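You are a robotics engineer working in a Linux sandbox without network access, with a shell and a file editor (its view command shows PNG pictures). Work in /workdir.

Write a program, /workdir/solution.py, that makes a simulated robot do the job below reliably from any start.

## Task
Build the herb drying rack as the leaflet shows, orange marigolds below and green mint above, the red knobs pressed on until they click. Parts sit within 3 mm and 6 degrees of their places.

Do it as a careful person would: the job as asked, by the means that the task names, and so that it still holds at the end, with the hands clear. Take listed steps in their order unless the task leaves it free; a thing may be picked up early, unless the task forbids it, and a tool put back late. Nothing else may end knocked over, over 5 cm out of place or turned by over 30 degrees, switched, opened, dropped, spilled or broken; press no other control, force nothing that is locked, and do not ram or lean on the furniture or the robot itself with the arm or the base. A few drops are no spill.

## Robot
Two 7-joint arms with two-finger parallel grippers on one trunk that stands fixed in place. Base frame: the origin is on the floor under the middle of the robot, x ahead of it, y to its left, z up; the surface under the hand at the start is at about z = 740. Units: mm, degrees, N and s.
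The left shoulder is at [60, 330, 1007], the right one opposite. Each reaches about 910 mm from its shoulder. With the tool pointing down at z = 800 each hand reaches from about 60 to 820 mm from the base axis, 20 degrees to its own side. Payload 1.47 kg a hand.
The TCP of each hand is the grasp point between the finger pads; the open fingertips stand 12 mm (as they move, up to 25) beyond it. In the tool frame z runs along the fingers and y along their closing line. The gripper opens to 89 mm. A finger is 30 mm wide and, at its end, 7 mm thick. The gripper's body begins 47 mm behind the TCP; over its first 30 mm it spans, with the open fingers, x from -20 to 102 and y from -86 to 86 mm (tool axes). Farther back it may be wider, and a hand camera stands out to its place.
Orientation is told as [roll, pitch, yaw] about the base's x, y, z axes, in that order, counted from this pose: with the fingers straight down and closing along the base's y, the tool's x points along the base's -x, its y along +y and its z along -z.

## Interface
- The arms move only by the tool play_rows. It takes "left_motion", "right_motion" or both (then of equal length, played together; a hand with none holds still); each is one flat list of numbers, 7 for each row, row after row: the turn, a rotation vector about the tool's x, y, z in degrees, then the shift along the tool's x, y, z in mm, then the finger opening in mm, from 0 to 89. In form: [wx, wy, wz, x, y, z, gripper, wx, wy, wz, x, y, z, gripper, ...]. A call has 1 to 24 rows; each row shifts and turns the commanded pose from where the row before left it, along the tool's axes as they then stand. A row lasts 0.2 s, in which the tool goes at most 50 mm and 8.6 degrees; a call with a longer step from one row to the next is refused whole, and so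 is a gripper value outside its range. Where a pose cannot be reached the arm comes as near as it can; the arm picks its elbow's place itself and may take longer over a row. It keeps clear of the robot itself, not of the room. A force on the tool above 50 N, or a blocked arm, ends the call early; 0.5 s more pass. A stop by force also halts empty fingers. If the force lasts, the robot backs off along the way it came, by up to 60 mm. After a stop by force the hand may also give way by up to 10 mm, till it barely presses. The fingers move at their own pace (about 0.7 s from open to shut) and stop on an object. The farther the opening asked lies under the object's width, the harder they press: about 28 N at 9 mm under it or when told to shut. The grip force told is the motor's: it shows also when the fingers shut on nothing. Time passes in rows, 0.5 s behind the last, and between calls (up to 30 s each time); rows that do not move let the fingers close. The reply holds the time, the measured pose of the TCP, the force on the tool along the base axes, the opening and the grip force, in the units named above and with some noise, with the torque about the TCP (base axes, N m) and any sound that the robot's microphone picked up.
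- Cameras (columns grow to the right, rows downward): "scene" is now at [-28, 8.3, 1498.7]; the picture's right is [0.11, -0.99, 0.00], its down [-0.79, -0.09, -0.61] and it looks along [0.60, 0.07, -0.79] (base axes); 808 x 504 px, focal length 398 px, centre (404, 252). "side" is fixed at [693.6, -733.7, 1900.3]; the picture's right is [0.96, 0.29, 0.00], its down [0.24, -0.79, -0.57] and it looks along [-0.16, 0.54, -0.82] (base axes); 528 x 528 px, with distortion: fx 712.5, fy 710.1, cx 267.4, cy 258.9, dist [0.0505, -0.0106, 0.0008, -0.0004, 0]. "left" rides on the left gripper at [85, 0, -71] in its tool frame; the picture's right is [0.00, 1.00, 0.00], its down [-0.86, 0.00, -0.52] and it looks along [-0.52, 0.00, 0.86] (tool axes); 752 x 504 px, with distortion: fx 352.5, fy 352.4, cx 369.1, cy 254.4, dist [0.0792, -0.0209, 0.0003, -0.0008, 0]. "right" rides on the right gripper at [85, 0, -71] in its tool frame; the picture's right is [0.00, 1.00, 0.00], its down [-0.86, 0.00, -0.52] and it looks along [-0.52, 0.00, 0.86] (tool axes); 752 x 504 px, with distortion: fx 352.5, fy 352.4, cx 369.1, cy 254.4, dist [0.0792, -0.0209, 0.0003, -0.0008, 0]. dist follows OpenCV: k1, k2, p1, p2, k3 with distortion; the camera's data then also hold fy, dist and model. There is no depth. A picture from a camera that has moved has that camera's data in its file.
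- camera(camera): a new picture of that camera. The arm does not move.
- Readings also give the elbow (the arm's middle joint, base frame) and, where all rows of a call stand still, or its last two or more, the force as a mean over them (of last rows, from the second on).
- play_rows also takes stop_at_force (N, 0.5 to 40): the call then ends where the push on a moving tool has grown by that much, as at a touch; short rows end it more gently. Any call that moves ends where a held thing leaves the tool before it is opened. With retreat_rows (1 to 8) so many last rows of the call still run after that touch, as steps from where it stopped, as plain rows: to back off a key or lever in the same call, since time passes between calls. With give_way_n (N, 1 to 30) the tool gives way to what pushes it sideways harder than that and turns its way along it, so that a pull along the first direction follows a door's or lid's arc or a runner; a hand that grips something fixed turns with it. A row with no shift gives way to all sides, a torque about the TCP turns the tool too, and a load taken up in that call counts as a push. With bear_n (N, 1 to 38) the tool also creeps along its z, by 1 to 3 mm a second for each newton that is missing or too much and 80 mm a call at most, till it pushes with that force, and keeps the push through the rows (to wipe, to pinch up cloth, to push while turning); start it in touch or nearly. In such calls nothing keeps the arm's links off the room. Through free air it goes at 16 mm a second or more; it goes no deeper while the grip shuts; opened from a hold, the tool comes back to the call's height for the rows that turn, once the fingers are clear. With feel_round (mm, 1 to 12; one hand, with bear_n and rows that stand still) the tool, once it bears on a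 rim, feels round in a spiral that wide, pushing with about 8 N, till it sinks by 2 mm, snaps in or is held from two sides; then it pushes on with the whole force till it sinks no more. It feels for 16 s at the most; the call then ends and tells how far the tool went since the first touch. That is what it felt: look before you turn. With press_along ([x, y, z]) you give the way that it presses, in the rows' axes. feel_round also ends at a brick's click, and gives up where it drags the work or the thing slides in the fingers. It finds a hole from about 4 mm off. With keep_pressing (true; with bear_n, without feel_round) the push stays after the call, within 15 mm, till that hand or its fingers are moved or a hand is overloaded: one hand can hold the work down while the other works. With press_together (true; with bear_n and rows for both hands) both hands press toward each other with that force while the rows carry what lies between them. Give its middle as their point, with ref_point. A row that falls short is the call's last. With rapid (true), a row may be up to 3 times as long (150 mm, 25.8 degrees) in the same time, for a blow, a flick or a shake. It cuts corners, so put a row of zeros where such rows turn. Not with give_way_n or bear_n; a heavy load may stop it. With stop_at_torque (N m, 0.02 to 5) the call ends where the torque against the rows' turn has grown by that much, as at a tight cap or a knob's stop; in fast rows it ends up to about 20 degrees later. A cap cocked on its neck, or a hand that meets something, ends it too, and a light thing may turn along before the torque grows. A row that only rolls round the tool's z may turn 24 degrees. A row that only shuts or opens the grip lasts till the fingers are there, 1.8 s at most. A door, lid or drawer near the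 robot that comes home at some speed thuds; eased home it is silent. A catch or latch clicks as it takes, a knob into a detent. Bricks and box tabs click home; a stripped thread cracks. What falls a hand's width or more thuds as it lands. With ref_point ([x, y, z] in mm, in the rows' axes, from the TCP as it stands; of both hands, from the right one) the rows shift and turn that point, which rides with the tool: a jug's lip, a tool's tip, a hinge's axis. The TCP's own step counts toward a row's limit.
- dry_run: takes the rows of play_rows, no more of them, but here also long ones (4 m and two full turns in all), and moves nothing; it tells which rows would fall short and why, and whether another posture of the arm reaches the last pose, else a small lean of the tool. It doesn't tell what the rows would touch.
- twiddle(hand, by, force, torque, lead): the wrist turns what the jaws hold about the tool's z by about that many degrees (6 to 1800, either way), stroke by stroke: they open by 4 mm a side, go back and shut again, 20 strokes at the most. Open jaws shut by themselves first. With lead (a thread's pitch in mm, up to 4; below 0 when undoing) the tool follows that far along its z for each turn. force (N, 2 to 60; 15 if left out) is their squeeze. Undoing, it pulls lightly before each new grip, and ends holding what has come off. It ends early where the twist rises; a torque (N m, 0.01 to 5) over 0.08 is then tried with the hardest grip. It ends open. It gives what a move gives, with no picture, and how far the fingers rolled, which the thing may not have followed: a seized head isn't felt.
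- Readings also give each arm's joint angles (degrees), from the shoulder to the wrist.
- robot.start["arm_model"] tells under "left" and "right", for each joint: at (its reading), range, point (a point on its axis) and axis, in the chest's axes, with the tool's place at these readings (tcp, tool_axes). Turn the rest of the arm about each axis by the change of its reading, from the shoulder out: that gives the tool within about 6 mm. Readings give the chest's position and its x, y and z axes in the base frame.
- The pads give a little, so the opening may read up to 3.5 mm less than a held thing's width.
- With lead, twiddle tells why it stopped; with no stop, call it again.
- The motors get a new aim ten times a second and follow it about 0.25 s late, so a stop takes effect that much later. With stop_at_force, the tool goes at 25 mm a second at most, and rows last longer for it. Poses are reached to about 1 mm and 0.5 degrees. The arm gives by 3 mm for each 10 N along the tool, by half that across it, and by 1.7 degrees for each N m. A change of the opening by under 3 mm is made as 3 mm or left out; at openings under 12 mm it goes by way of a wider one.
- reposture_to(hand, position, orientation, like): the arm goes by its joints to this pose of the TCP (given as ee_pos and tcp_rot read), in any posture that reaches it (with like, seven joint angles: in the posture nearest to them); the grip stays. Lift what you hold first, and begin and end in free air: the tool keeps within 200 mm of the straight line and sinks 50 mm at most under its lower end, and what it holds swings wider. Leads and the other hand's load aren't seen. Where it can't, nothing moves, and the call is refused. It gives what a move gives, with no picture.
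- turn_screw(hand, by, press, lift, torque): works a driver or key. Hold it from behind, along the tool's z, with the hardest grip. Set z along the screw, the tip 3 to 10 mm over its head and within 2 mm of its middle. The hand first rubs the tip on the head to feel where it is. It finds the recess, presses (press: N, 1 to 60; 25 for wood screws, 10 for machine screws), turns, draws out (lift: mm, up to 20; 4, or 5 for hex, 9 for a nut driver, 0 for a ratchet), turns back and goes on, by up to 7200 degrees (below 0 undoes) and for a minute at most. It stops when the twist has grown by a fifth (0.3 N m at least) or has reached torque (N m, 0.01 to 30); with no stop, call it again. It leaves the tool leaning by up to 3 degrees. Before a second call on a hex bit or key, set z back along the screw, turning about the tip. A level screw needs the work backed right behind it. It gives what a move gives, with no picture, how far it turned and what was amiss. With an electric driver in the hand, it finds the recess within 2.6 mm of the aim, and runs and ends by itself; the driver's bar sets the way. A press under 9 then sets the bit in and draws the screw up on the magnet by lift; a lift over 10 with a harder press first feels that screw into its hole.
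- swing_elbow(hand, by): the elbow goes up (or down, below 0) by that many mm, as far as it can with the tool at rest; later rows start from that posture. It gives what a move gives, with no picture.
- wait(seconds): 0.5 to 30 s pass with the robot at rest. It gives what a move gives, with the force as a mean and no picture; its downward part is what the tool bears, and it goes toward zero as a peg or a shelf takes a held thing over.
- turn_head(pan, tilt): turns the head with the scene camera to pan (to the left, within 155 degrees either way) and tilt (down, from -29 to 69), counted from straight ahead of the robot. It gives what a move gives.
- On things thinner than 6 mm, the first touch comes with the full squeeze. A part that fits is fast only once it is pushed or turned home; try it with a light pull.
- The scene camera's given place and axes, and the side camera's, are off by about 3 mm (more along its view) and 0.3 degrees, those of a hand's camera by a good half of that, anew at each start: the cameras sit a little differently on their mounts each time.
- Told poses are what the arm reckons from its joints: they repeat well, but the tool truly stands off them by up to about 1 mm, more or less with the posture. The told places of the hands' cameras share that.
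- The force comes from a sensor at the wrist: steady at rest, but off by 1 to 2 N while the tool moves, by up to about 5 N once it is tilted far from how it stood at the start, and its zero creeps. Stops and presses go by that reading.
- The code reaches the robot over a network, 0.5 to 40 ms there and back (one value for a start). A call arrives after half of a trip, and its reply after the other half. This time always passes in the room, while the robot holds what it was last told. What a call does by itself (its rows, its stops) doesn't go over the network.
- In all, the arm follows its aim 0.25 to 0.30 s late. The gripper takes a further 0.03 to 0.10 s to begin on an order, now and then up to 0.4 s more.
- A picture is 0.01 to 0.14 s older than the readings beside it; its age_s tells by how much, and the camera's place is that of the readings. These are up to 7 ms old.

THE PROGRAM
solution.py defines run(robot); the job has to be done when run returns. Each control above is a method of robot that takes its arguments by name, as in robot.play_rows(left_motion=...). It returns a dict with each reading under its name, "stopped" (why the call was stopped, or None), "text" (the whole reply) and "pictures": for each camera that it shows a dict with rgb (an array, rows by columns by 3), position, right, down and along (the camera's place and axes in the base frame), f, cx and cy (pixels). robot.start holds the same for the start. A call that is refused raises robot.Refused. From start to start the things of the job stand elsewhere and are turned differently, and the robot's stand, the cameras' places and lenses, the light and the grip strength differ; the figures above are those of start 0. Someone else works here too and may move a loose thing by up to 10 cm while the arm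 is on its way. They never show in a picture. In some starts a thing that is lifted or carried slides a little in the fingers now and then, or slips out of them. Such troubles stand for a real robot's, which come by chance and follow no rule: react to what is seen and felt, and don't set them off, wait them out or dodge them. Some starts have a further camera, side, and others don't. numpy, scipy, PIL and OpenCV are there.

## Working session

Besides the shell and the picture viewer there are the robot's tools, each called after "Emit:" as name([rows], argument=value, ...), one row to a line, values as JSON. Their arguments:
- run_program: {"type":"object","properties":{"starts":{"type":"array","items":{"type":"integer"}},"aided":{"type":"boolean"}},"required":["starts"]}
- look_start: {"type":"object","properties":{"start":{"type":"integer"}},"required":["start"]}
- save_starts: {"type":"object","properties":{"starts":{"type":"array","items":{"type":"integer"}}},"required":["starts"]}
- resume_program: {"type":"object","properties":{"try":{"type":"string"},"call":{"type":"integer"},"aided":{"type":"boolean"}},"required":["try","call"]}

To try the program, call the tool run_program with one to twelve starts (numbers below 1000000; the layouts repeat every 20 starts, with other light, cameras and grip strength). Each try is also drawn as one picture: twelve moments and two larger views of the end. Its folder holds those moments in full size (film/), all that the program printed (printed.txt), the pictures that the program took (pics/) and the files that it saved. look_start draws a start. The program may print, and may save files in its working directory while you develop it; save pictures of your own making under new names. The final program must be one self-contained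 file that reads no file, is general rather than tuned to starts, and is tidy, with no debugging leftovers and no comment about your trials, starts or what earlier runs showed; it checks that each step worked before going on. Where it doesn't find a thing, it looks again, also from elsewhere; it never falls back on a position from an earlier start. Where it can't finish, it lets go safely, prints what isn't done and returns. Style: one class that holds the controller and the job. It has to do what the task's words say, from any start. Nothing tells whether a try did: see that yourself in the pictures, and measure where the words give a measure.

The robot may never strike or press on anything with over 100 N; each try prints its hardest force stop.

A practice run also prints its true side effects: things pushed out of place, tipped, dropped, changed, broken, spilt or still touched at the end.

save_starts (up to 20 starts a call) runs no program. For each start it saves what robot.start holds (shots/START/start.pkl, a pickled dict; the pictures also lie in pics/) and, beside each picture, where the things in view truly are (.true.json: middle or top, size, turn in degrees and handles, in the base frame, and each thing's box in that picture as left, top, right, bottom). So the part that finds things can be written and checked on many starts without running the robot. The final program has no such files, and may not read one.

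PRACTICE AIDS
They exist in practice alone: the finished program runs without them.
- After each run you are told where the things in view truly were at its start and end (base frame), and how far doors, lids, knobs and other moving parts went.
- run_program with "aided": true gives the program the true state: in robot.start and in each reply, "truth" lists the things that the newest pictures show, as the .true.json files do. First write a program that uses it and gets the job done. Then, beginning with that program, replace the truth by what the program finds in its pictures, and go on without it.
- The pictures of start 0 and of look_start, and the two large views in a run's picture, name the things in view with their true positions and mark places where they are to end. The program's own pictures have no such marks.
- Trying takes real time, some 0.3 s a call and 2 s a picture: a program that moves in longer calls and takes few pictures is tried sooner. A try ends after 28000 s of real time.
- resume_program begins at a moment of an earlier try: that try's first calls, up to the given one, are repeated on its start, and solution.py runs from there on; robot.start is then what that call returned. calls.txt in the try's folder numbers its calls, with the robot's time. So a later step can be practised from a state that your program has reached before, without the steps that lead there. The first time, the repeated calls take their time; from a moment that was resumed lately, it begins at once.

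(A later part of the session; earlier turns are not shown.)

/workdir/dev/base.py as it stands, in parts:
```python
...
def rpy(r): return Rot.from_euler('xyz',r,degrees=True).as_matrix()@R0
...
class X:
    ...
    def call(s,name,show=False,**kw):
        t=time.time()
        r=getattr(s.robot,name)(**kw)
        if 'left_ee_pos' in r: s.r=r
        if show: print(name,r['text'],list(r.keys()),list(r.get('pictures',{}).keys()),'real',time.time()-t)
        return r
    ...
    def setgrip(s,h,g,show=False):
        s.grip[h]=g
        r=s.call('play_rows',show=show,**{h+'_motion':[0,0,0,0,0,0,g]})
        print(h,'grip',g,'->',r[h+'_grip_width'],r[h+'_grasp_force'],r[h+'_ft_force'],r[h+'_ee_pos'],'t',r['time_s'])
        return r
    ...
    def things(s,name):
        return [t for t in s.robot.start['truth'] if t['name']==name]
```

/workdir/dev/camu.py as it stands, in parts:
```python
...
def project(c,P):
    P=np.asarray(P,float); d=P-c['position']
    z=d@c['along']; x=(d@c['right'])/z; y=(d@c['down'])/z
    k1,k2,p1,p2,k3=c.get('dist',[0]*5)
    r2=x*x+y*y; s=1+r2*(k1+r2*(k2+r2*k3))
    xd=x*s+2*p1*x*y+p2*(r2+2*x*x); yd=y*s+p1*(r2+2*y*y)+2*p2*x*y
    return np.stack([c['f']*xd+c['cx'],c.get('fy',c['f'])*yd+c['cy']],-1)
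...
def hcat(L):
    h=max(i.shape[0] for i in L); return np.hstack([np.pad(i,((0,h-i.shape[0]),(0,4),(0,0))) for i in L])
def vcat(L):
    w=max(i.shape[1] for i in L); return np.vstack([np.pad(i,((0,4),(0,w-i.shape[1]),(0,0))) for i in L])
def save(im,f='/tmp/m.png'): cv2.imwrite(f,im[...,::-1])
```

View /tmp/m.png

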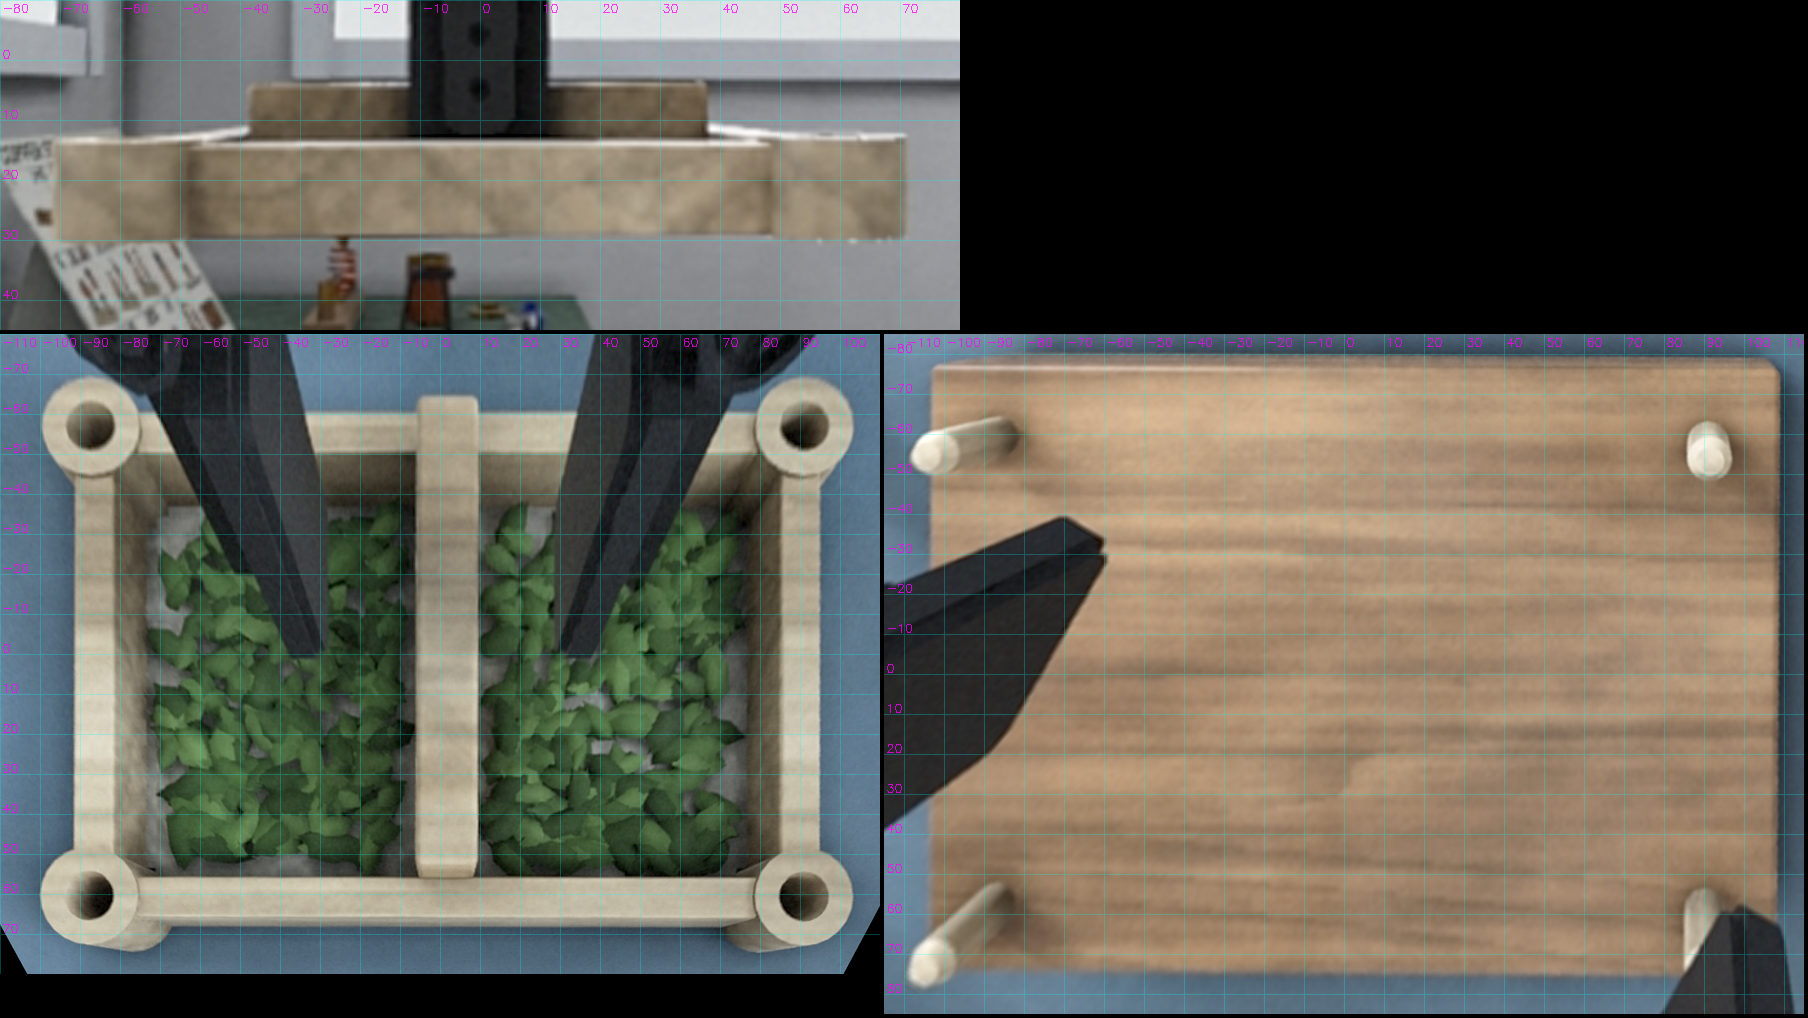

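```bash
cd /workdir; mkdir -p src; cat > src/a_geom.py <<'E'
"""Builds the herb drying rack: short posts, marigold screen, long posts, mint screen, knobs.

Lengths are in mm, angles in degrees, forces in N. A pose is a 4 x 4 matrix.
A part's own frame has its origin in the middle of its foot, with z up.
"""
from types import SimpleNamespace

import cv2
import numpy as np
from scipy.spatial.transform import Rotation

UP = np.array([0.0, 0.0, 1.0])
TABLE = 740.0

# ---------------------------------------------------------------- shapes
# A shape is a list of solids: blocks, and turned pieces given by their (radius, height) profile.


def block(x, y, z):
    """A box between the limits x, y and z."""
    low, high = np.array([x, y, z], float).T
    return SimpleNamespace(profile=None, low=low, high=high)


def turned(profile, x=0.0, y=0.0, bore=0.0):
    """A solid of revolution about an upright axis; bore is the radius of a hole in its top."""
    return SimpleNamespace(profile=np.array(profile, float), centre=np.array([x, y, 0.0]), bore=bore)


def post_profile(body):
    return [(10.5, 0), (10.5, body), (5, body), (5, body + TENON - 1.8), (3.2, body + TENON)]


CORNERS = np.array([(88.0, 58.0), (-88.0, 58.0), (-88.0, -58.0), (88.0, -58.0)])
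PLATE, PEG, RING, BAR, TENON = 22.0, 15.0, 16.0, 26.0, 28.0
BODY = {"short": 53.0, "long": 70.0}
SCREEN = ([turned([(12, 0), (12, RING)], x, y, bore=6.0) for x, y in CORNERS]
          + [block((-88, 88), (y - 5, y + 5), (0, RING - 0.5)) for y in (-58, 58)]
          + [block((x - 5, x + 5), (-58, 58), (0, RING - 0.5)) for x in (-88, 88)]
          + [block((-7, 7), (-53, 53), (0, BAR)), block((-88, 88), (-58, 58), (0, 4))])
SHAPES = {
    "base": [block((-106, 106), (-76, 76), (0, PLATE))]
    + [turned([(5, PLATE), (5, PLATE + PEG - 1.8), (3.2, PLATE + PEG)], x, y) for x, y in CORNERS],
    "short": [turned(post_profile(BODY["short"]))],
    "long": [turned(post_profile(BODY["long"]))],
    "knob": [turned([(10, 0), (10, 13), (12, 15), (12, 23), (6, 28)])],
    "marigold": SCREEN,
    "mint": SCREEN,
}

# ---------------------------------------------------------------- poses


def pose(position=(0, 0, 0), turn=None):
    matrix = np.eye(4)
    matrix[:3, 3] = position
    if turn is not None:
        matrix[:3, :3] = turn
    return matrix


def rotation(vector):
    return Rotation.from_rotvec(np.asarray(vector, float), degrees=True).as_matrix()


def rotation_vector(turn):
    return Rotation.from_matrix(turn).as_rotvec(degrees=True)


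def standing(x, y, yaw=0.0, z=TABLE):
    return pose((x, y, z), rotation(UP * yaw))


def inverse(matrix):
    return pose(-matrix[:3, :3].T @ matrix[:3, 3], matrix[:3, :3].T)


def apply(matrix, points):
    return np.asarray(points, float) @ matrix[:3, :3].T + matrix[:3, 3]


def unit(vectors):
    vectors = np.asarray(vectors, float)
    return vectors / np.maximum(np.linalg.norm(vectors, axis=-1, keepdims=True), 1e-9)


def heading(vector):
    return float(np.degrees(np.arctan2(vector[1], vector[0])))


def wrap(angle, period=360.0):
    return (angle + period / 2) % period - period / 2


def angle_between(a, b):
    return float(np.degrees(np.arccos(np.clip(unit(a) @ unit(b), -1, 1))))

# ---------------------------------------------------------------- solid geometry


def hidden(shape, points, eye, margin=-0.15):
    """Which points does the shape, grown by the margin, hide from the eye? (In the shape's frame.)"""
    ray = eye - points
    ray = np.where(np.abs(ray) < 1e-6, 1e-6, ray)
    covered = np.zeros(len(points), bool)
    for solid in shape:
        if solid.profile is None:
            a, b = (solid.low - margin - points) / ray, (solid.high + margin - points) / ray
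            covered |= np.maximum(np.minimum(a, b).max(1), 0) < np.minimum(np.maximum(a, b).min(1), 1)
            continue
        start = points - solid.centre
        for (r0, z0), (r1, z1) in zip(solid.profile, solid.profile[1:]):
            if z1 == z0:
                continue
            a, b = (z0 - margin - start[:, 2]) / ray[:, 2], (z1 + margin - start[:, 2]) / ray[:, 2]
            enter, leave = np.maximum(np.minimum(a, b), 0), np.minimum(np.maximum(a, b), 1)
            slope = (r1 - r0) / (z1 - z0)
            radius, growth = r0 + margin + slope * (start[:, 2] - z0), slope * ray[:, 2]
            qa = (ray[:, :2] ** 2).sum(1) - growth ** 2
            qb = (ray[:, :2] * start[:, :2]).sum(1) - radius * growth
            qc = (start[:, :2] ** 2).sum(1) - radius ** 2
            nearest = np.clip(-qb / np.maximum(qa, 1e-9), enter, leave)
            inside = np.min([qa * t * t + 2 * qb * t + qc for t in (enter, nearest, leave)], axis=0) < 0
            covered |= inside & (enter < leave)
    return covered


def distance(shape, points):
    """Signed distance of points from a shape. (In the shape's frame.)"""
    nearest = np.full(len(points), np.inf)
    for solid in shape:
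        if solid.profile is None:
            gaps = [np.maximum(solid.low - points, points - solid.high)]
        else:
            radial, z = np.linalg.norm((points - solid.centre)[:, :2], axis=1), points[:, 2]
            gaps = [np.c_[radial - max(r0, r1), np.maximum(z0 - z, z - z1)]
                    for (r0, z0), (r1, z1) in zip(solid.profile, solid.profile[1:]) if z1 > z0]
        for gap in gaps:
            nearest = np.minimum(nearest, np.linalg.norm(np.maximum(gap, 0), axis=1) + np.minimum(gap.max(1), 0))
    return nearest


def outline(shape, eye, spacing):
    """Points and tangents along the edges of a shape that the eye sees. (In the shape's frame.)"""
    points, tangents = [np.empty((0, 3))], [np.empty((0, 3))]

    def line(a, b, step):
        count = max(1, int(np.linalg.norm(b - a) / step))
        points.append(a + np.outer((np.arange(count) + 0.5) / count, b - a))
        tangents.append(np.tile(unit(b - a), (count, 1)))

    def circle(centre, radius, faces=None):
        count = max(12, int(2 * np.pi * radius / spacing * 1.5))
        angles = (np.arange(count) + 0.5) * 2 * np.pi / count
        radial = np.c_[np.cos(angles), np.sin(angles), np.zeros(count)]
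        rim, keep = centre + radius * radial, np.ones(count, bool)
        if faces is not None:
            below, above = (((eye - rim) * (radial * out + UP * up)).sum(1) > 0 for out, up in faces)
            keep = below != above
        points.append(rim[keep])
        tangents.append(np.cross(UP, radial)[keep])

    for solid in shape:
        if solid.profile is None:
            (x0, y0, z0), (x1, y1, z1) = solid.low, solid.high
            top = np.array([(x0, y0, z1), (x1, y0, z1), (x1, y1, z1), (x0, y1, z1)])
            for a, b in zip(top, np.roll(top, 1, 0)):
                line(a, b, spacing * 3)
            continue
        profile, local = solid.profile, eye - solid.centre
        closed = np.vstack([(0, profile[0, 1]), profile, (0, profile[-1, 1])])
        faces = np.diff(closed, axis=0)[:, ::-1] * (1, -1)
        for (radius, z), below, above in zip(profile, faces, faces[1:]):
            if below[0] * above[1] > below[1] * above[0]:
                whole = solid.bore and z == profile[-1, 1]
                circle(solid.centre + UP * z, radius, None if whole else (below, above))
        if solid.bore:
            circle(solid.centre + UP * profile[-1, 1], solid.bore)
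        for (r0, z0), (r1, z1) in zip(profile, profile[1:]):
            if z1 - z0 < 3:
                continue
            cosine = (r0 + (r1 - r0) / (z1 - z0) * (local[2] - z0)) / max(np.hypot(*local[:2]), 1e-6)
            for side in (-1, 1) if abs(cosine) < 1 else ():
                angle = np.arctan2(local[1], local[0]) + side * np.arccos(cosine)
                radial = np.array([np.cos(angle), np.sin(angle), 0])
                line(solid.centre + radial * r0 + UP * z0, solid.centre + radial * r1 + UP * z1, spacing)
    points, tangents = np.vstack(points), np.vstack(tangents)
    seen = ~hidden(shape, points, eye)
    return points[seen], tangents[seen]

E
cat > dev/t_fit0.py <<'E'
import sys; sys.path[:0]=['dev','src']
from a_geom import *
from camu import *
import pickle, json
from scipy.optimize import least_squares
def sample(img,uv): return cv2.remap(img,uv[...,0].astype(np.float32),uv[...,1].astype(np.float32),cv2.INTER_LINEAR,borderMode=cv2.BORDER_REPLICATE)
def measure(c,P,T,reach):
    uv=project(c,P); t=unit(project(c,P+T*.1)-uv); n=t[:,::-1]*(1,-1)
    s=np.arange(-reach-1,reach+1.01,.5)
    g=uv[:,None]+s[None,:,None]*n[:,None]
    pr=sum(sample(c['img'],g+k*t[:,None]) for k in (-1,0,1))/3
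    gr=np.linalg.norm(pr[:,2:]-pr[:,:-2],axis=2); s=s[1:-1]
    sc=gr[:,1:-1]*((gr[:,1:-1]>=gr[:,2:])&(gr[:,1:-1]>=gr[:,:-2]))*np.exp(-.5*(s[1:-1]/reach/.7)**2)
    k=sc.argmax(1)+1; i=np.arange(len(k)); a,b,d=gr[i,k-1],gr[i,k],gr[i,k+1]
    off=s[k]+.25*(a-d)/np.minimum(a-2*b+d,-1e-6)
    ok=(sc.max(1)>3)&(uv[:,0]>4)&(uv[:,0]<747)&(uv[:,1]>4)&(uv[:,1]<499)
    return uv+n*off[:,None],n,ok*np.minimum(b/15,1)
def fingers(w):
    e=12+np.sqrt(55**2-(35.5-(89-w)/2)**2)-42
    return [block((-16,16),sorted((s*w/2,s*(w/2+15))),(e-80,e)) for s in (-1,1)]
C=pose((85,0,-71),np.array([[0,1,0],[-.856,0,-.5168],[-.5168,0,.856]]).T)
def toolof(c): return pose(c['position'],np.c_[c['right'],c['down'],c['along']])@inverse(C)
def fit(c,shape,M,sig,w=89,reaches=(10,6,3,2,2),sp=2):
    c['img']=cv2.GaussianBlur(c['rgb'].astype(np.float32),(0,0),.6)
    x=np.zeros(6); Tl=inverse(toolof(c))
    for r in reaches:
        N=M@pose(x[3:]*sig[3:],rotation(x[:3]*sig[:3]))
        P,T=outline(shape,apply(inverse(N),c['position']),sp)
        ok=~hidden(fingers(w),apply(Tl@N,P),apply(Tl,c['position']),1.); P=P[ok];T=T[ok]
        q,n,wt=measure(c,apply(N,P),T@N[:3,:3].T,r)
        f=lambda x:np.r_[wt*((project(c,apply(M@pose(x[3:]*sig[3:],rotation(x[:3]*sig[:3])),P))-q)*n).sum(1),x*.5]
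        x=least_squares(f,x,loss='cauchy',f_scale=r/4).x
    N=M@pose(x[3:]*sig[3:],rotation(x[:3]*sig[:3]))
    return N,project(c,apply(N,P)),q,wt,x*sig,np.median(np.abs(f(x)[:-6][wt>.5]))
def show(c,uv,q,wt,size=600):
    uv=uv[wt>0];q=q[wt>0]
    lo=np.maximum(uv.min(0)-8,0).astype(int); hi=np.minimum(uv.max(0)+8,[752,504]).astype(int); s=size/max(hi-lo)
    im=cv2.resize(c['rgb'][lo[1]:hi[1],lo[0]:hi[0]],None,fx=s,fy=s,interpolation=cv2.INTER_CUBIC)
    im=(255*(im/255.)**.7).astype(np.uint8)
    for a in uv: cv2.circle(im,tuple((((a-lo+.5)*s-.5)*16).astype(int)),20,(255,0,255),-1,cv2.LINE_AA,4)
    return im
if __name__=='__main__':
    L2=pickle.load(open('runs/002_start0/log.pkl','rb')); L3=pickle.load(open('runs/003_start0/log.pkl','rb'))
    ims=[]
    S=np.array([.3,.3,5,5,5,5.])
    for L,i,k,M,w,size in [(L2,1,'long',standing(417,-114),89,500),(L2,12,'short',standing(441,300),89,500),(L2,11,'short',standing(441,300),89,500),(L2,13,'knob',standing(427,-281),89,400),(L2,2,'knob',standing(414,-25),89,400),(L2,9,'base',standing(609,178,120),89,900),(L3,6,'mint',standing(597,-169,-77),45,900)]:
        c=L[i][2]['pictures'][L[i][1]]
        N,uv,q,wt,x,e=fit(c,SHAPES[k],M,S,w); print(k,i,x.round(2),e); ims.append(show(c,uv,q,wt,size))
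    save(vcat([hcat(ims[:5]),hcat(ims[5:])]))
E
python3 dev/t_fit0.py
```

```text
long 1 [-0.11 -0.4  -0.06 -1.82 -0.63  1.74] 0.126311567753692
short 12 [-0.01 -2.67  0.08  0.87  1.57 -2.28] 0.21832267760079901
short 11 [ 0.07 -0.08  1.54 -5.64  1.2   3.93] 0.19326668279209158
knob 13 [-0.02 -0.04  1.68  0.29 -0.75  0.48] 0.2789100853978044
knob 2 [  2.    -0.88 -13.28  -1.86   0.22   1.4 ] 0.20498855105584446
base 9 [ 0.51  0.06 -0.41  2.37  1.23  0.49] 0.22536606223523645
mint 6 [-0.09 -0.09 -0.11  1.55 -2.84  1.61] 0.1720230783202313
```

View /tmp/m.png

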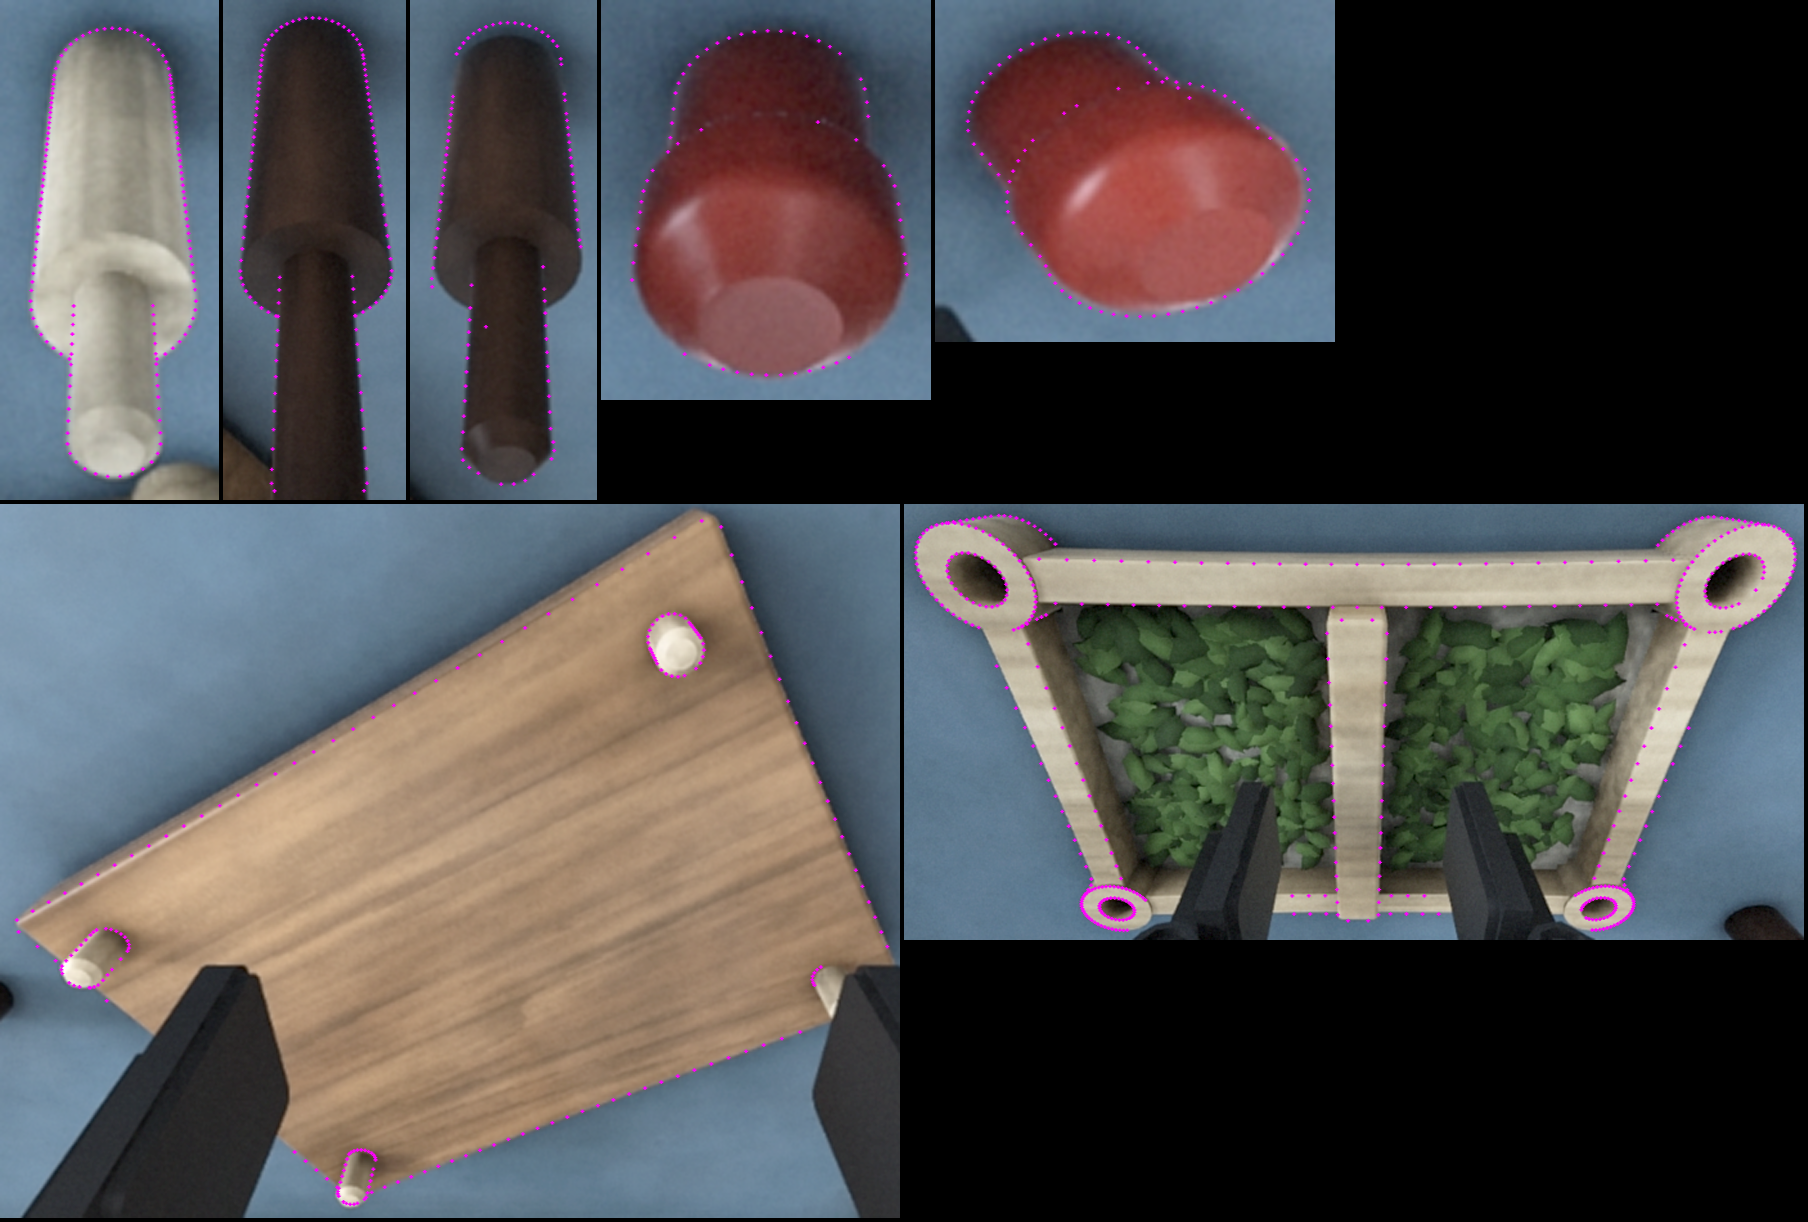

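```bash
cd /workdir; cat > dev/base2.py <<'E'
class Y(X):
    def __init__(s,robot):
        super().__init__(robot); s.cmd={h:s.pose(h) for h in('left','right')}
    def rows(s,h,p1,R1,grip=None,step=40,astep=8,n=None):
        p,R=s.cmd[h]; g=s.grip[h] if grip is None else grip; s.grip[h]=g
        w=Rot.from_matrix(R.T@R1).as_rotvec(degrees=True); d=np.array(p1)-p
        n=n or max(1,int(np.ceil(max(np.linalg.norm(d)/step,np.linalg.norm(w)/astep))))
        out=[]
        for i in range(n):
            out.append([*(w/n),*(R.T@d/n),g]); R=R@Rot.from_rotvec(w/n,degrees=True).as_matrix()
        s.cmd[h]=(np.array(p1,float),R1)
        return out
    def go(s,h,p1,rot,grip=None,step=40,show=False,**kw):
        R1=rpy(rot) if np.ndim(rot)==1 else rot
        rows=s.rows(h,p1,R1,grip,step)
        for i in range(0,len(rows),24):
            r=s.call('play_rows',**{h+'_motion':[float(v) for x in rows[i:i+24] for v in x]},**kw)
            if r['stopped']: break
        p,R=s.pose(h)
        extra=r['text'].split('head pan')[1].split('\n',1)[1:] 
        print(h,'to',np.round(p1,1),'err',np.round(p-p1,1),np.round(Rot.from_matrix(R@R1.T).as_rotvec(degrees=True),1),'F',r[h+'_ft_force'],'T',r[h+'_ft_torque'],'w',r[h+'_grip_width'],'J7',r[h+'_joint angles'][6],'elb',r[h+'_elbow'][2],'t',r['time_s'],kw or '',extra,[l for l in r['text'].split('\n') if 'sound' in l or 'heard' in l])
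        if r['stopped'] or 'bear_n' in kw or 'give_way_n' in kw: s.cmd[h]=(p,R1)
        return r
    def snap(s,c,tag='',show=False):
        r=s.call('camera',camera=c)
        s.log.append((tag,c,r,dict(s.r))); print('snap',len(s.log)-1,tag,c)
        return r
E
cat dev/base.py dev/base2.py > solution.py; cat >> solution.py <<'E'
def run(robot):
    x=Y(robot)
    YAW={'left':60,'right':-60}
    def base(h):
        r=x.snap(h,'rack'); t=[t for t in r['truth'] if 'base' in t['name']][0]; print('base',t['centre'],t['yaw'])
        return t
    def corner(t,k):
        a=np.radians(t['yaw']); c=np.array([(88,58),(-88,58),(-88,-58),(88,-58)][k])
        return np.array(t['centre'][:2])+np.array([[np.cos(a),-np.sin(a)],[np.sin(a),np.cos(a)]])@c
    B=x.things('drying rack base')[0]
    def park(h):
        p,R=x.cmd[h]; x.go(h,[p[0],p[1],1000],R); x.go(h,[400,400 if h=='left' else -400,1000],[0,0,YAW[h]])
    park('left'); park('right')
    def part(h,xy,k,zg,ztop,depth,off,mode,tag):
        rot=[0,0,YAW[h]]
        x.go(h,[*xy,1000],rot,grip=50); x.go(h,[*xy,875],rot); x.snap(h,tag+' pick'); x.go(h,[*xy,740+zg],rot); x.setgrip(h,0)
        x.go(h,[*xy,1000],rot)
        c=corner(B,k)+off
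        x.go(h,[*c,max(1000,ztop+zg+30)],rot); x.go(h,[*c,ztop+zg+30],rot); x.snap(h,tag+' hover')
        x.go(h,[*c,ztop+zg+4],rot)
        if mode=='plain':
            x.go(h,[*c,ztop+zg-depth-3],rot,step=1.5,stop_at_force=8)
        elif mode=='give':
            x.go(h,[*c,ztop+zg-depth-3],rot,step=1.5,stop_at_force=10,give_way_n=1)
        elif mode=='bear':
            x.go(h,[*c,ztop+zg-3],rot,step=1.5,stop_at_force=3)
            r=x.call('play_rows',**{h+'_motion':[0,0,0,0,0,0,0]*12},bear_n=12,give_way_n=1); print(r[h+'_ee_pos'],r[h+'_tcp_rot'],r[h+'_ft_force'],r['time_s'],r['text'].split('head pan')[1]); x.cmd[h]=x.pose(h)
        elif mode=='feel':
            x.go(h,[*c,ztop+zg-3],rot,step=1.5,stop_at_force=3)
            r=x.call('play_rows',**{h+'_motion':[0,0,0,0,0,0,0]*3},bear_n=12,feel_round=5); print(r[h+'_ee_pos'],r[h+'_tcp_rot'],r[h+'_ft_force'],r['time_s'],r['text'].split('head pan')[1]); x.cmd[h]=x.pose(h)
        if tag=='knob':
            for f in (10,20,30):
                p,R=x.cmd[h]; r=x.go(h,p-[0,0,14],R,step=1,stop_at_force=f)
        print('foot z',x.pose(h)[0][2]-zg)
        x.setgrip(h,50); p,R=x.cmd[h]; x.go(h,[p[0],p[1],p[2]+70],rot); r=x.snap(h,tag+' done')
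        print([(t['name'],t['centre'],t['yaw'],t['tilt']) for t in r['truth'] if np.hypot(*(np.array(t['centre'][:2])-c))<15 or 'base' in t['name']])
        B.update([t for t in r['truth'] if 'base' in t['name']][0])
        park(h)
    def screen(h,xy,yaw,ztop,depth):
        rot=[0,0,yaw]
        x.go(h,[*xy,1000],rot,grip=40); x.go(h,[*xy,875],rot); x.snap(h,'screen pick'); x.go(h,[*xy,774],rot); x.setgrip(h,0)
        x.go(h,[*xy,1000],rot); c=B['centre'][:2]; rot=[0,0,B['yaw']-90]
        x.go(h,[*c,1010],rot); x.go(h,[*c,ztop+34+55],rot); x.snap(h,'screen hover'); x.go(h,[*c,ztop+34+4],rot)
        x.go(h,[*c,ztop+34-depth-3],rot,step=2,stop_at_force=8)
        print('foot z',x.pose(h)[0][2]-34)
        x.setgrip(h,40); p,R=x.cmd[h]; x.go(h,[p[0],p[1],p[2]+70],rot); r=x.snap(h,'screen done')
        print([(t['name'],t['centre'],t['yaw'],t['tilt']) for t in r['truth'] if 'screen' in t['name'] or 'base' in t['name']])
        B.update([t for t in r['truth'] if 'base' in t['name']][0])
        park(h)
    part('left',(289,177),0,52,777,15,(0,0),'plain','short')
    part('left',(315,308),1,52,777,15,(1.5,0),'plain','short')
    part('left',(358,90),3,52,777,15,(2,0),'give','short')
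    part('right',(403,-67),2,52,777,15,(0,3.5),'feel','short')
    screen('left',(645,375),-11,843,31)
    part('left',(417,285),0,71,843,15,(0,2),'bear','long')
    part('left',(478,401),3,71,843,15,(0,0),'plain','long')
    part('right',(416,-280),1,71,843,15,(0,0),'plain','long')
    part('right',(461,-306),2,71,843,15,(0,0),'plain','long')
    screen('right',(590,-273),-3,926,28)
    part('left',(298,114),0,31,926,5,(0,0),'plain','knob')
    part('left',(367,251),3,31,926,5,(0,0),'plain','knob')
    part('right',(358,-105),1,31,926,5,(0,0),'plain','knob')
    x.snap('scene','end')
    x.save()
E
```

```text
(no output)
```

Emit:
run_program(starts=[12], aided=true)

```text
start 12: the program ran to its end; ended at 318 s after 224 calls; force stops 0; side effects: none; picture: runs/005_start12/film.png
truly, at the start (base frame, mm): drying rack base middle [532.0, 23.0, 758.0], turned 89.0 degrees; marigold screen middle [645.0, 375.0, 753.0], turned 79.0 degrees; mint screen middle [590.0, -273.0, 753.0], turned -93.0 degrees; short post middle [289.0, 177.0, 780.0], turned 48.0 degrees; long post middle [417.0, 285.0, 789.0], turned -69.0 degrees; short post middle [403.0, -67.0, 780.0], turned -101.0 degrees; long post middle [416.0, -280.0, 789.0], turned -81.0 degrees; short post middle [315.0, 308.0, 780.0], turned -166.0 degrees; long post middle [478.0, 401.0, 789.0], turned -83.0 degrees; short post middle [358.0, 90.0, 780.0], turned -11.0 degrees; long post middle [461.0, -306.0, 789.0], turned -108.0 degrees; post knob middle [298.0, 114.0, 754.0], turned -178.0 degrees; post knob middle [358.0, -105.0, 754.0], turned -57.0 degrees; post knob middle [367.0, 251.0, 754.0], turned -89.0 degrees; post knob middle [389.0, 25.0, 754.0], turned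 -98.0 degrees
truly, at the end (base frame, mm): drying rack base middle [532.0, 23.0, 758.0], turned 89.0 degrees; marigold screen middle [532.0, 23.0, 825.0], turned 89.0 degrees; mint screen middle [595.0, -270.0, 753.0], turned -92.0 degrees; short post middle [476.0, 112.0, 802.0], turned 50.0 degrees; long post middle [476.0, 112.0, 877.0], turned -68.0 degrees; short post middle [589.0, -66.0, 802.0], turned -101.0 degrees; long post middle [473.0, -64.0, 877.0], turned -80.0 degrees; short post middle [473.0, -64.0, 802.0], turned -165.0 degrees; long post middle [592.0, 110.0, 877.0], turned -81.0 degrees; short post middle [592.0, 110.0, 802.0], turned -12.0 degrees; long post middle [589.0, -66.0, 877.0], turned -107.0 degrees; post knob middle [275.0, 69.0, 754.0], turned -159.0 degrees; post knob middle [473.0, -64.0, 930.0], turned -57.0 degrees; post knob middle [592.0, 110.0, 930.0], turned -89.0 degrees; post knob middle [389.0, 25.0, 754.0], turned -98.0 degrees; lavender basket middle [425.0, -775.0, 763.0], turned -90.0 degrees
 292.6  [] []
snap 36 knob pick right
right to [ 358 -105  771] err [-0.5  0.3  0.3] [0.1 0.1 0.1] F [0.7, -0.1, -0.2] T [0.01, 0.13, -0.02] w 50.0 J7 -90.9 elb 1293.1 t 293.8  [] []
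right grip 0 -> 23.6 22.4 [0.6, 0.0, -0.1] [357.3, -104.8, 771.1] t 295.0
right to [ 358 -105 1000] err [-1.4  0.3 -0.2] [-0.1  0.1  0.1] F [0.7, 0.1, -0.5] T [-0.01, 0.12, -0.02] w 23.6 J7 -69.7 elb 1290.9 t 296.7  [] []
right to [ 472.5  -64.  1000. ] err [-1.9  0.4  0.6] [0.1 0.1 0.1] F [0.6, 0.2, -0.4] T [-0.03, 0.12, -0.01] w 23.6 J7 -89.4 elb 1297.1 t 298.2  [] []
right to [472.5 -64.  987. ] err [-1.5  0.8  0.6] [0.  0.  0.1] F [0.7, 0.2, -0.3] T [-0.03, 0.13, -0.01] w 23.6 J7 -89.8 elb 1296.0 t 299.0  [] []
snap 37 knob hover right
right to [472.5 -64.  961. ] err [-1.3  0.5  1.2] [0.1 0.1 0.1] F [0.8, -0.1, -0.3] T [0.0, 0.15, -0.01] w 23.6 J7 -90.6 elb 1295.1 t 299.8  [] []
right to [472.5 -64.  949. ] err [-1.4  0.6  0.6] [0.  0.  0.1] F [0.6, 0.1, -0.2] T [-0.01, 0.11, -0.01] w 23.6 J7 -91.2 elb 1293.9 t 301.9 {'stop_at_force': 8} [] []
right to [472.5 -64.  935. ] err [-0.9  0.4 11.9] [ 0.2 -0.2  0.1] F [0.7, 0.0, 0.8] T [0.02, 0.09, -0.01] w 23.6 J7 -91.6 elb 1294.2 t 304.7 {'stop_at_force': 10} ["stopped in row 11 (right hand): the force on the tool changed by as much as was asked; the commanded pose now lies on the row's line, as far along as the tool got"] []
right to [471.6 -63.6 932.9] err [1.8 1.5 8.1] [ 0.6 -0.7 -0. ] F [0.1, -0.8, 14.3] T [-0.01, 0.12, -0.02] w 23.6 J7 -92.0 elb 1293.1 t 308.0 {'stop_at_force': 20} [] []
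right to [471.6 -63.6 918.9] err [1.4 1.6 8.5] [ 0.7 -0.8  0.1] F [0.4, -0.8, 14.1] T [-0.02, 0.09, -0.01] w 23.2 J7 -92.8 elb 1291.1 t 311.4 {'stop_at_force': 30} [] []
foot z 896.4
right grip 50 -> 50.0 0.1 [0.5, 0.2, -0.3] [472.6, -61.8, 928.5] t 313.4
right to [471.6 -63.6 988.9] err [-0.8 -0.3 -0.4] [ 0.2 -0.3  0.1] F [0.6, 0.1, -0.1] T [-0.02, 0.11, -0.01] w 50.0 J7 -89.5 elb 1297.0 t 314.3  [] []
snap 38 knob done right
[('drying rack base', [532.0, 23.0, 758.0], 89.0, 0), ('long post', [473.0, -64.0, 877.0], -80.0, 0), ('short post', [473.0, -64.0, 802.0], -165.0, 0), ('post knob', [473.0, -64.0, 930.0], -57.0, 0)]
right to [ 471.6  -63.6 1000. ] err [-0.9  0.  -0.1] [ 0.2 -0.3  0.1] F [0.8, 0.3, -0.1] T [-0.04, 0.14, -0.01] w 50.0 J7 -89.2 elb 1296.9 t 315.1  [] []
right to [ 400 -400 1000] err [-0.6 -0.9 -2. ] [ 0.3 -0.3  0.2] F [0.5, 0.2, -0.3] T [-0.03, 0.09, -0.01] w 50.0 J7 -101.9 elb 1241.0 t 317.5  [] []
snap 39 end scene
```

```bash
cd /workdir/runs/005_start12; grep -nE "stop_at|foot z|^\[|give_way|stopped|click" printed.txt | sed -e 's/the force on the tool changed by as much as was asked; the commanded pose now lies on the row.s line, as far along as the tool got/FORCE/' -e 's/elb [0-9.]*//' | cut -c1-330; grep -n "grip 0" printed.txt | cut -c1-60
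```

```text
15:left to [475.5 112.  811. ] err [-0.2 -0.9 15.3] [ 0.1 -0.1 -0.1] F [-0.8, 0.1, 0.8] T [-0.01, -0.01, 0.0] w 20.9 J7 -91.4  t 21.3 {'stop_at_force': 8} ["stopped in row 9 (left hand): FORCE"] []
16:foot z 774.3
20:[('drying rack base', [532.0, 23.0, 758.0], 89.0, 0), ('short post', [475.0, 112.0, 802.0], 49.0, 0)]
33:left to [474. -64. 811.] err [ 0.1  0.7 14.5] [ 0.2  0.1 -0.1] F [-0.5, 0.0, -0.5] T [0.03, -0.03, 0.0] w 20.9 J7 -69.9  t 41.2 {'stop_at_force': 8} ["stopped in row 10 (left hand): FORCE"] []
34:foot z 773.5
38:[('drying rack base', [532.0, 23.0, 758.0], 89.0, 0), ('short post', [473.0, -65.0, 802.0], -165.0, 0)]
51:left to [593.5 110.  811. ] err [-1.4 -0.3 15. ] [-0.   0.1 -0. ] F [-0.6, 0.0, 0.4] T [0.01, -0.01, 0.01] w 20.9 J7 -93.3  t 63.1 {'stop_at_force': 10, 'give_way_n': 1} ["stopped in row 11 (left hand): FORCE"] []
52:foot z 774.0
56:[('drying rack base', [532.0, 23.0, 758.0], 89.0, 0), ('short post', [591.0, 110.0, 802.0], -12.0, 0)]
69:right to [588.5 -62.5 826. ] err [-0.2 -0.6  2.1] [-0.1  0.3 -0.1] F [0.5, -0.5, 0.1] T [-0.04, 0.04, 0.0] w 20.9 J7 -112.9  t 84.9 {'stop_at_force': 3} ["stopped in row 5 (right hand): FORCE"] []
70:[589.0, -65.3, 813.7] [-0.5, 0.8, -60.1] [0.0, -0.3, 0.3] 89.1 , tilt: [5.3, 54.7]
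71:stopped in row 3 (right hand): it sank and bears again, or is held from two sides; the commanded pose is now the measured one
72:foot z 761.7
76:[('drying rack base', [532.0, 23.0, 758.0], 89.0, 0), ('short post', [589.0, -66.0, 802.0], -101.0, 0)]
89:left to [532.  23. 843.] err [ 1.4 -0.4  2.6] [-0.1  0.2 -0.1] F [-1.0, 1.5, 5.3] T [0.04, 0.1, 0.05] w 14.0 J7 -123.0  t 115.3 {'stop_at_force': 8} [] []
90:foot z 811.6
94:[('drying rack base', [532.0, 23.0, 758.0], 89.0, 0), ('marigold screen', [532.0, 23.0, 825.0], 89.0, 0), ('mint screen', [590.0, -273.0, 753.0], -93.0, 0)]
107:left to [475.5 114.  911. ] err [ 0.4 -0.3  1.1] [ 0.1  0.1 -0.3] F [-0.3, 0.3, -0.2] T [-0.07, -0.06, 0.01] w 20.9 J7 -98.1  t 134.4 {'stop_at_force': 3} [] []
108:[476.9, 112.5, 899.0] [0.3, 0.2, 59.9] [-2.2, 1.0, 14.0] 137.4 , tilt: [5.3, 54.7]
109:foot z 828.0
113:[('drying rack base', [532.0, 23.0, 758.0], 89.0, 0), ('short post', [475.0, 112.0, 802.0], 49.0, 0), ('long post', [476.0, 112.0, 877.0], -69.0, 0)]
126:left to [591.5 110.  896. ] err [-1.8  1.1 -2.3] [0.2 0.2 0. ] F [0.0, -0.2, 0.9] T [-0.03, -0.11, 0.0] w 20.9 J7 -74.6  t 158.6 {'stop_at_force': 8} ["stopped in row 15 (left hand): FORCE"] []
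127:foot z 822.7
131:[('drying rack base', [532.0, 23.0, 758.0], 89.0, 0), ('long post', [591.0, 110.0, 877.0], -82.0, 0), ('short post', [591.0, 110.0, 803.0], -12.0, 0)]
144:right to [472.5 -64.  896. ] err [1.  1.  3.3] [ 0.1 -0.  -0.1] F [-0.6, -0.9, 4.1] T [-0.09, 0.16, -0.01] w 20.9 J7 -94.3  t 181.3 {'stop_at_force': 8} [] []
145:foot z 828.3
149:[('drying rack base', [532.0, 23.0, 758.0], 89.0, 0), ('long post', [474.0, -64.0, 877.0], -81.0, 0), ('short post', [473.0, -64.0, 803.0], -165.0, 0)]
162:right to [588.5 -66.  896. ] err [1.1 1.2 3.2] [ 0.3 -0.2 -0.2] F [-0.3, -0.2, 3.6] T [-0.05, 0.21, -0.01] w 20.9 J7 -115.4  t 200.4 {'stop_at_force': 8} [] []
163:foot z 828.2
167:[('drying rack base', [532.0, 23.0, 758.0], 89.0, 0), ('short post', [589.0, -66.0, 803.0], -101.0, 0), ('long post', [590.0, -66.0, 877.0], -107.0, 0)]
175:right to [ 590 -273 1000] err [  0.9   1.3 -91.1] [ 0.2 -0.3  0. ] F [0.4, 0.2, -0.1] T [-0.03, 0.08, -0.01] w 0.0 J7 -155.6  t 214.0  ['stopped in row 4 (right hand): the held thing left the tool; the commanded pose is now the measured one'] []
180:right to [532.  23. 929.] err [ 0.3 -0.3  1.6] [ 0.3 -0.3 -0.2] F [0.8, -0.1, -0.5] T [0.02, 0.13, 0.0] w 0.0 J7 -119.4  t 222.1 {'stop_at_force': 8} [] []
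181:foot z 896.6
185:[('drying rack base', [532.0, 23.0, 758.0], 89.0, 0), ('marigold screen', [532.0, 23.0, 825.0], 89.0, 0), ('mint screen', [595.0, -270.0, 753.0], -92.0, 0)]
198:left to [475.5 112.  949. ] err [-0.1  0.6  1.2] [0.3 0.1 0. ] F [-0.8, 0.1, 0.6] T [-0.01, -0.12, 0.01] w 0.0 J7 -93.3  t 244.1 {'stop_at_force': 8} [] []
199:left to [475.5 112.  935. ] err [ 0.2  0.3 15.4] [0.3 0.1 0. ] F [-0.7, 0.2, 0.5] T [-0.03, -0.08, 0.0] w 0.0 J7 -93.4  t 246.1 {'stop_at_force': 10} ["stopped in row 7 (left hand): FORCE"] []
200:left to [475.7 112.3 936.4] err [ 2.8 -1.4 14. ] [-0.2 -0.6 -0.1] F [-0.7, 0.1, 0.8] T [-0.02, -0.1, 0.0] w 0.0 J7 -93.6  t 249.3 {'stop_at_force': 20} ["stopped in row 13 (left hand): FORCE"] []
201:left to [478.5 110.9 936.4] err [ 3.9 -1.4 14.2] [-0.8 -1.2 -0.1] F [-2.6, 0.9, 24.9] T [0.05, 0.02, -0.05] w 0.0 J7 -94.4  t 252.6 {'stop_at_force': 30} [] []
202:foot z 919.6
206:[('drying rack base', [532.0, 23.0, 758.0], 89.0, 0), ('short post', [476.0, 111.0, 802.0], 50.0, 0), ('long post', [475.0, 112.0, 877.0], -68.0, 0)]
219:left to [591.5 110.  949. ] err [0.2 0.2 0.9] [-0.2 -0.3 -0.1] F [-0.7, 0.1, 0.1] T [-0.02, -0.09, 0.01] w 23.6 J7 -113.7  t 272.3 {'stop_at_force': 8} [] []
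220:left to [591.5 110.  935. ] err [ 1.3 -0.3  9.9] [-0.4 -0.8 -0.1] F [-1.0, 0.3, 1.6] T [-0.02, -0.1, 0.0] w 23.6 J7 -113.5  t 275.6 {'stop_at_force': 10} ["stopped in row 14 (left hand): FORCE"] []
221:left to [592.8 109.7 930.9] err [1.9 0.1 9.6] [-0.4 -1.1 -0.1] F [-1.8, 0.5, 14.3] T [0.02, -0.07, 0.0] w 23.2 J7 -113.8  t 278.9 {'stop_at_force': 20} [] []
222:left to [592.8 109.7 916.9] err [1.5 0.  9. ] [-0.4 -1.1 -0. ] F [-1.8, 0.9, 14.2] T [-0.03, -0.09, 0.0] w 23.2 J7 -114.4  t 282.3 {'stop_at_force': 30} [] []
223:foot z 894.9
227:[('drying rack base', [532.0, 23.0, 758.0], 89.0, 0), ('long post', [592.0, 110.0, 877.0], -81.0, 0), ('short post', [592.0, 110.0, 802.0], -12.0, 0), ('post knob', [592.0, 109.0, 930.0], -89.0, 0)]
240:right to [472.5 -64.  949. ] err [-1.4  0.6  0.6] [0.  0.  0.1] F [0.6, 0.1, -0.2] T [-0.01, 0.11, -0.01] w 23.6 J7 -91.2  t 301.9 {'stop_at_force': 8} [] []
241:right to [472.5 -64.  935. ] err [-0.9  0.4 11.9] [ 0.2 -0.2  0.1] F [0.7, 0.0, 0.8] T [0.02, 0.09, -0.01] w 23.6 J7 -91.6  t 304.7 {'stop_at_force': 10} ["stopped in row 11 (right hand): FORCE"] []
242:right to [471.6 -63.6 932.9] err [1.8 1.5 8.1] [ 0.6 -0.7 -0. ] F [0.1, -0.8, 14.3] T [-0.01, 0.12, -0.02] w 23.6 J7 -92.0  t 308.0 {'stop_at_force': 20} [] []
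243:right to [471.6 -63.6 918.9] err [1.4 1.6 8.5] [ 0.7 -0.8  0.1] F [0.4, -0.8, 14.1] T [-0.02, 0.09, -0.01] w 23.2 J7 -92.8  t 311.4 {'stop_at_force': 30} [] []
244:foot z 896.4
248:[('drying rack base', [532.0, 23.0, 758.0], 89.0, 0), ('long post', [473.0, -64.0, 877.0], -80.0, 0), ('short post', [473.0, -64.0, 802.0], -165.0, 0), ('post knob', [473.0, -64.0, 930.0], -57.0, 0)]
9:left grip 0 -> 20.9 22.5 [-0.2, 0.4, -0.1] [288.7, 176.5, 
27:left grip 0 -> 20.9 22.8 [-0.5, 0.1, -0.1] [315.6, 309.4,
45:left grip 0 -> 20.9 23.0 [-0.5, -0.1, -0.3] [357.2, 90.0,
63:right grip 0 -> 20.9 23.3 [0.3, 0.0, -0.2] [402.1, -66.8,
83:left grip 0 -> 14.0 23.0 [-0.4, 0.1, 0.2] [646.2, 375.2, 
101:left grip 0 -> 20.9 23.0 [-0.4, 0.0, 0.1] [417.7, 285.0,
120:left grip 0 -> 20.9 23.2 [-0.1, 0.2, -0.1] [474.2, 402.7
138:right grip 0 -> 20.9 23.2 [0.4, 0.2, 0.4] [416.8, -279.1
156:right grip 0 -> 20.9 22.9 [0.8, 0.3, 0.1] [461.9, -304.7
174:right grip 0 -> 14.0 23.0 [0.5, 0.1, -0.2] [590.7, -271.
192:left grip 0 -> 0.0 18.1 [-0.7, -0.1, -0.2] [297.6, 116.1
213:left grip 0 -> 23.6 23.0 [-1.0, -0.2, 0.8] [368.5, 250.6
234:right grip 0 -> 23.6 22.4 [0.6, 0.0, -0.1] [357.3, -104.
```

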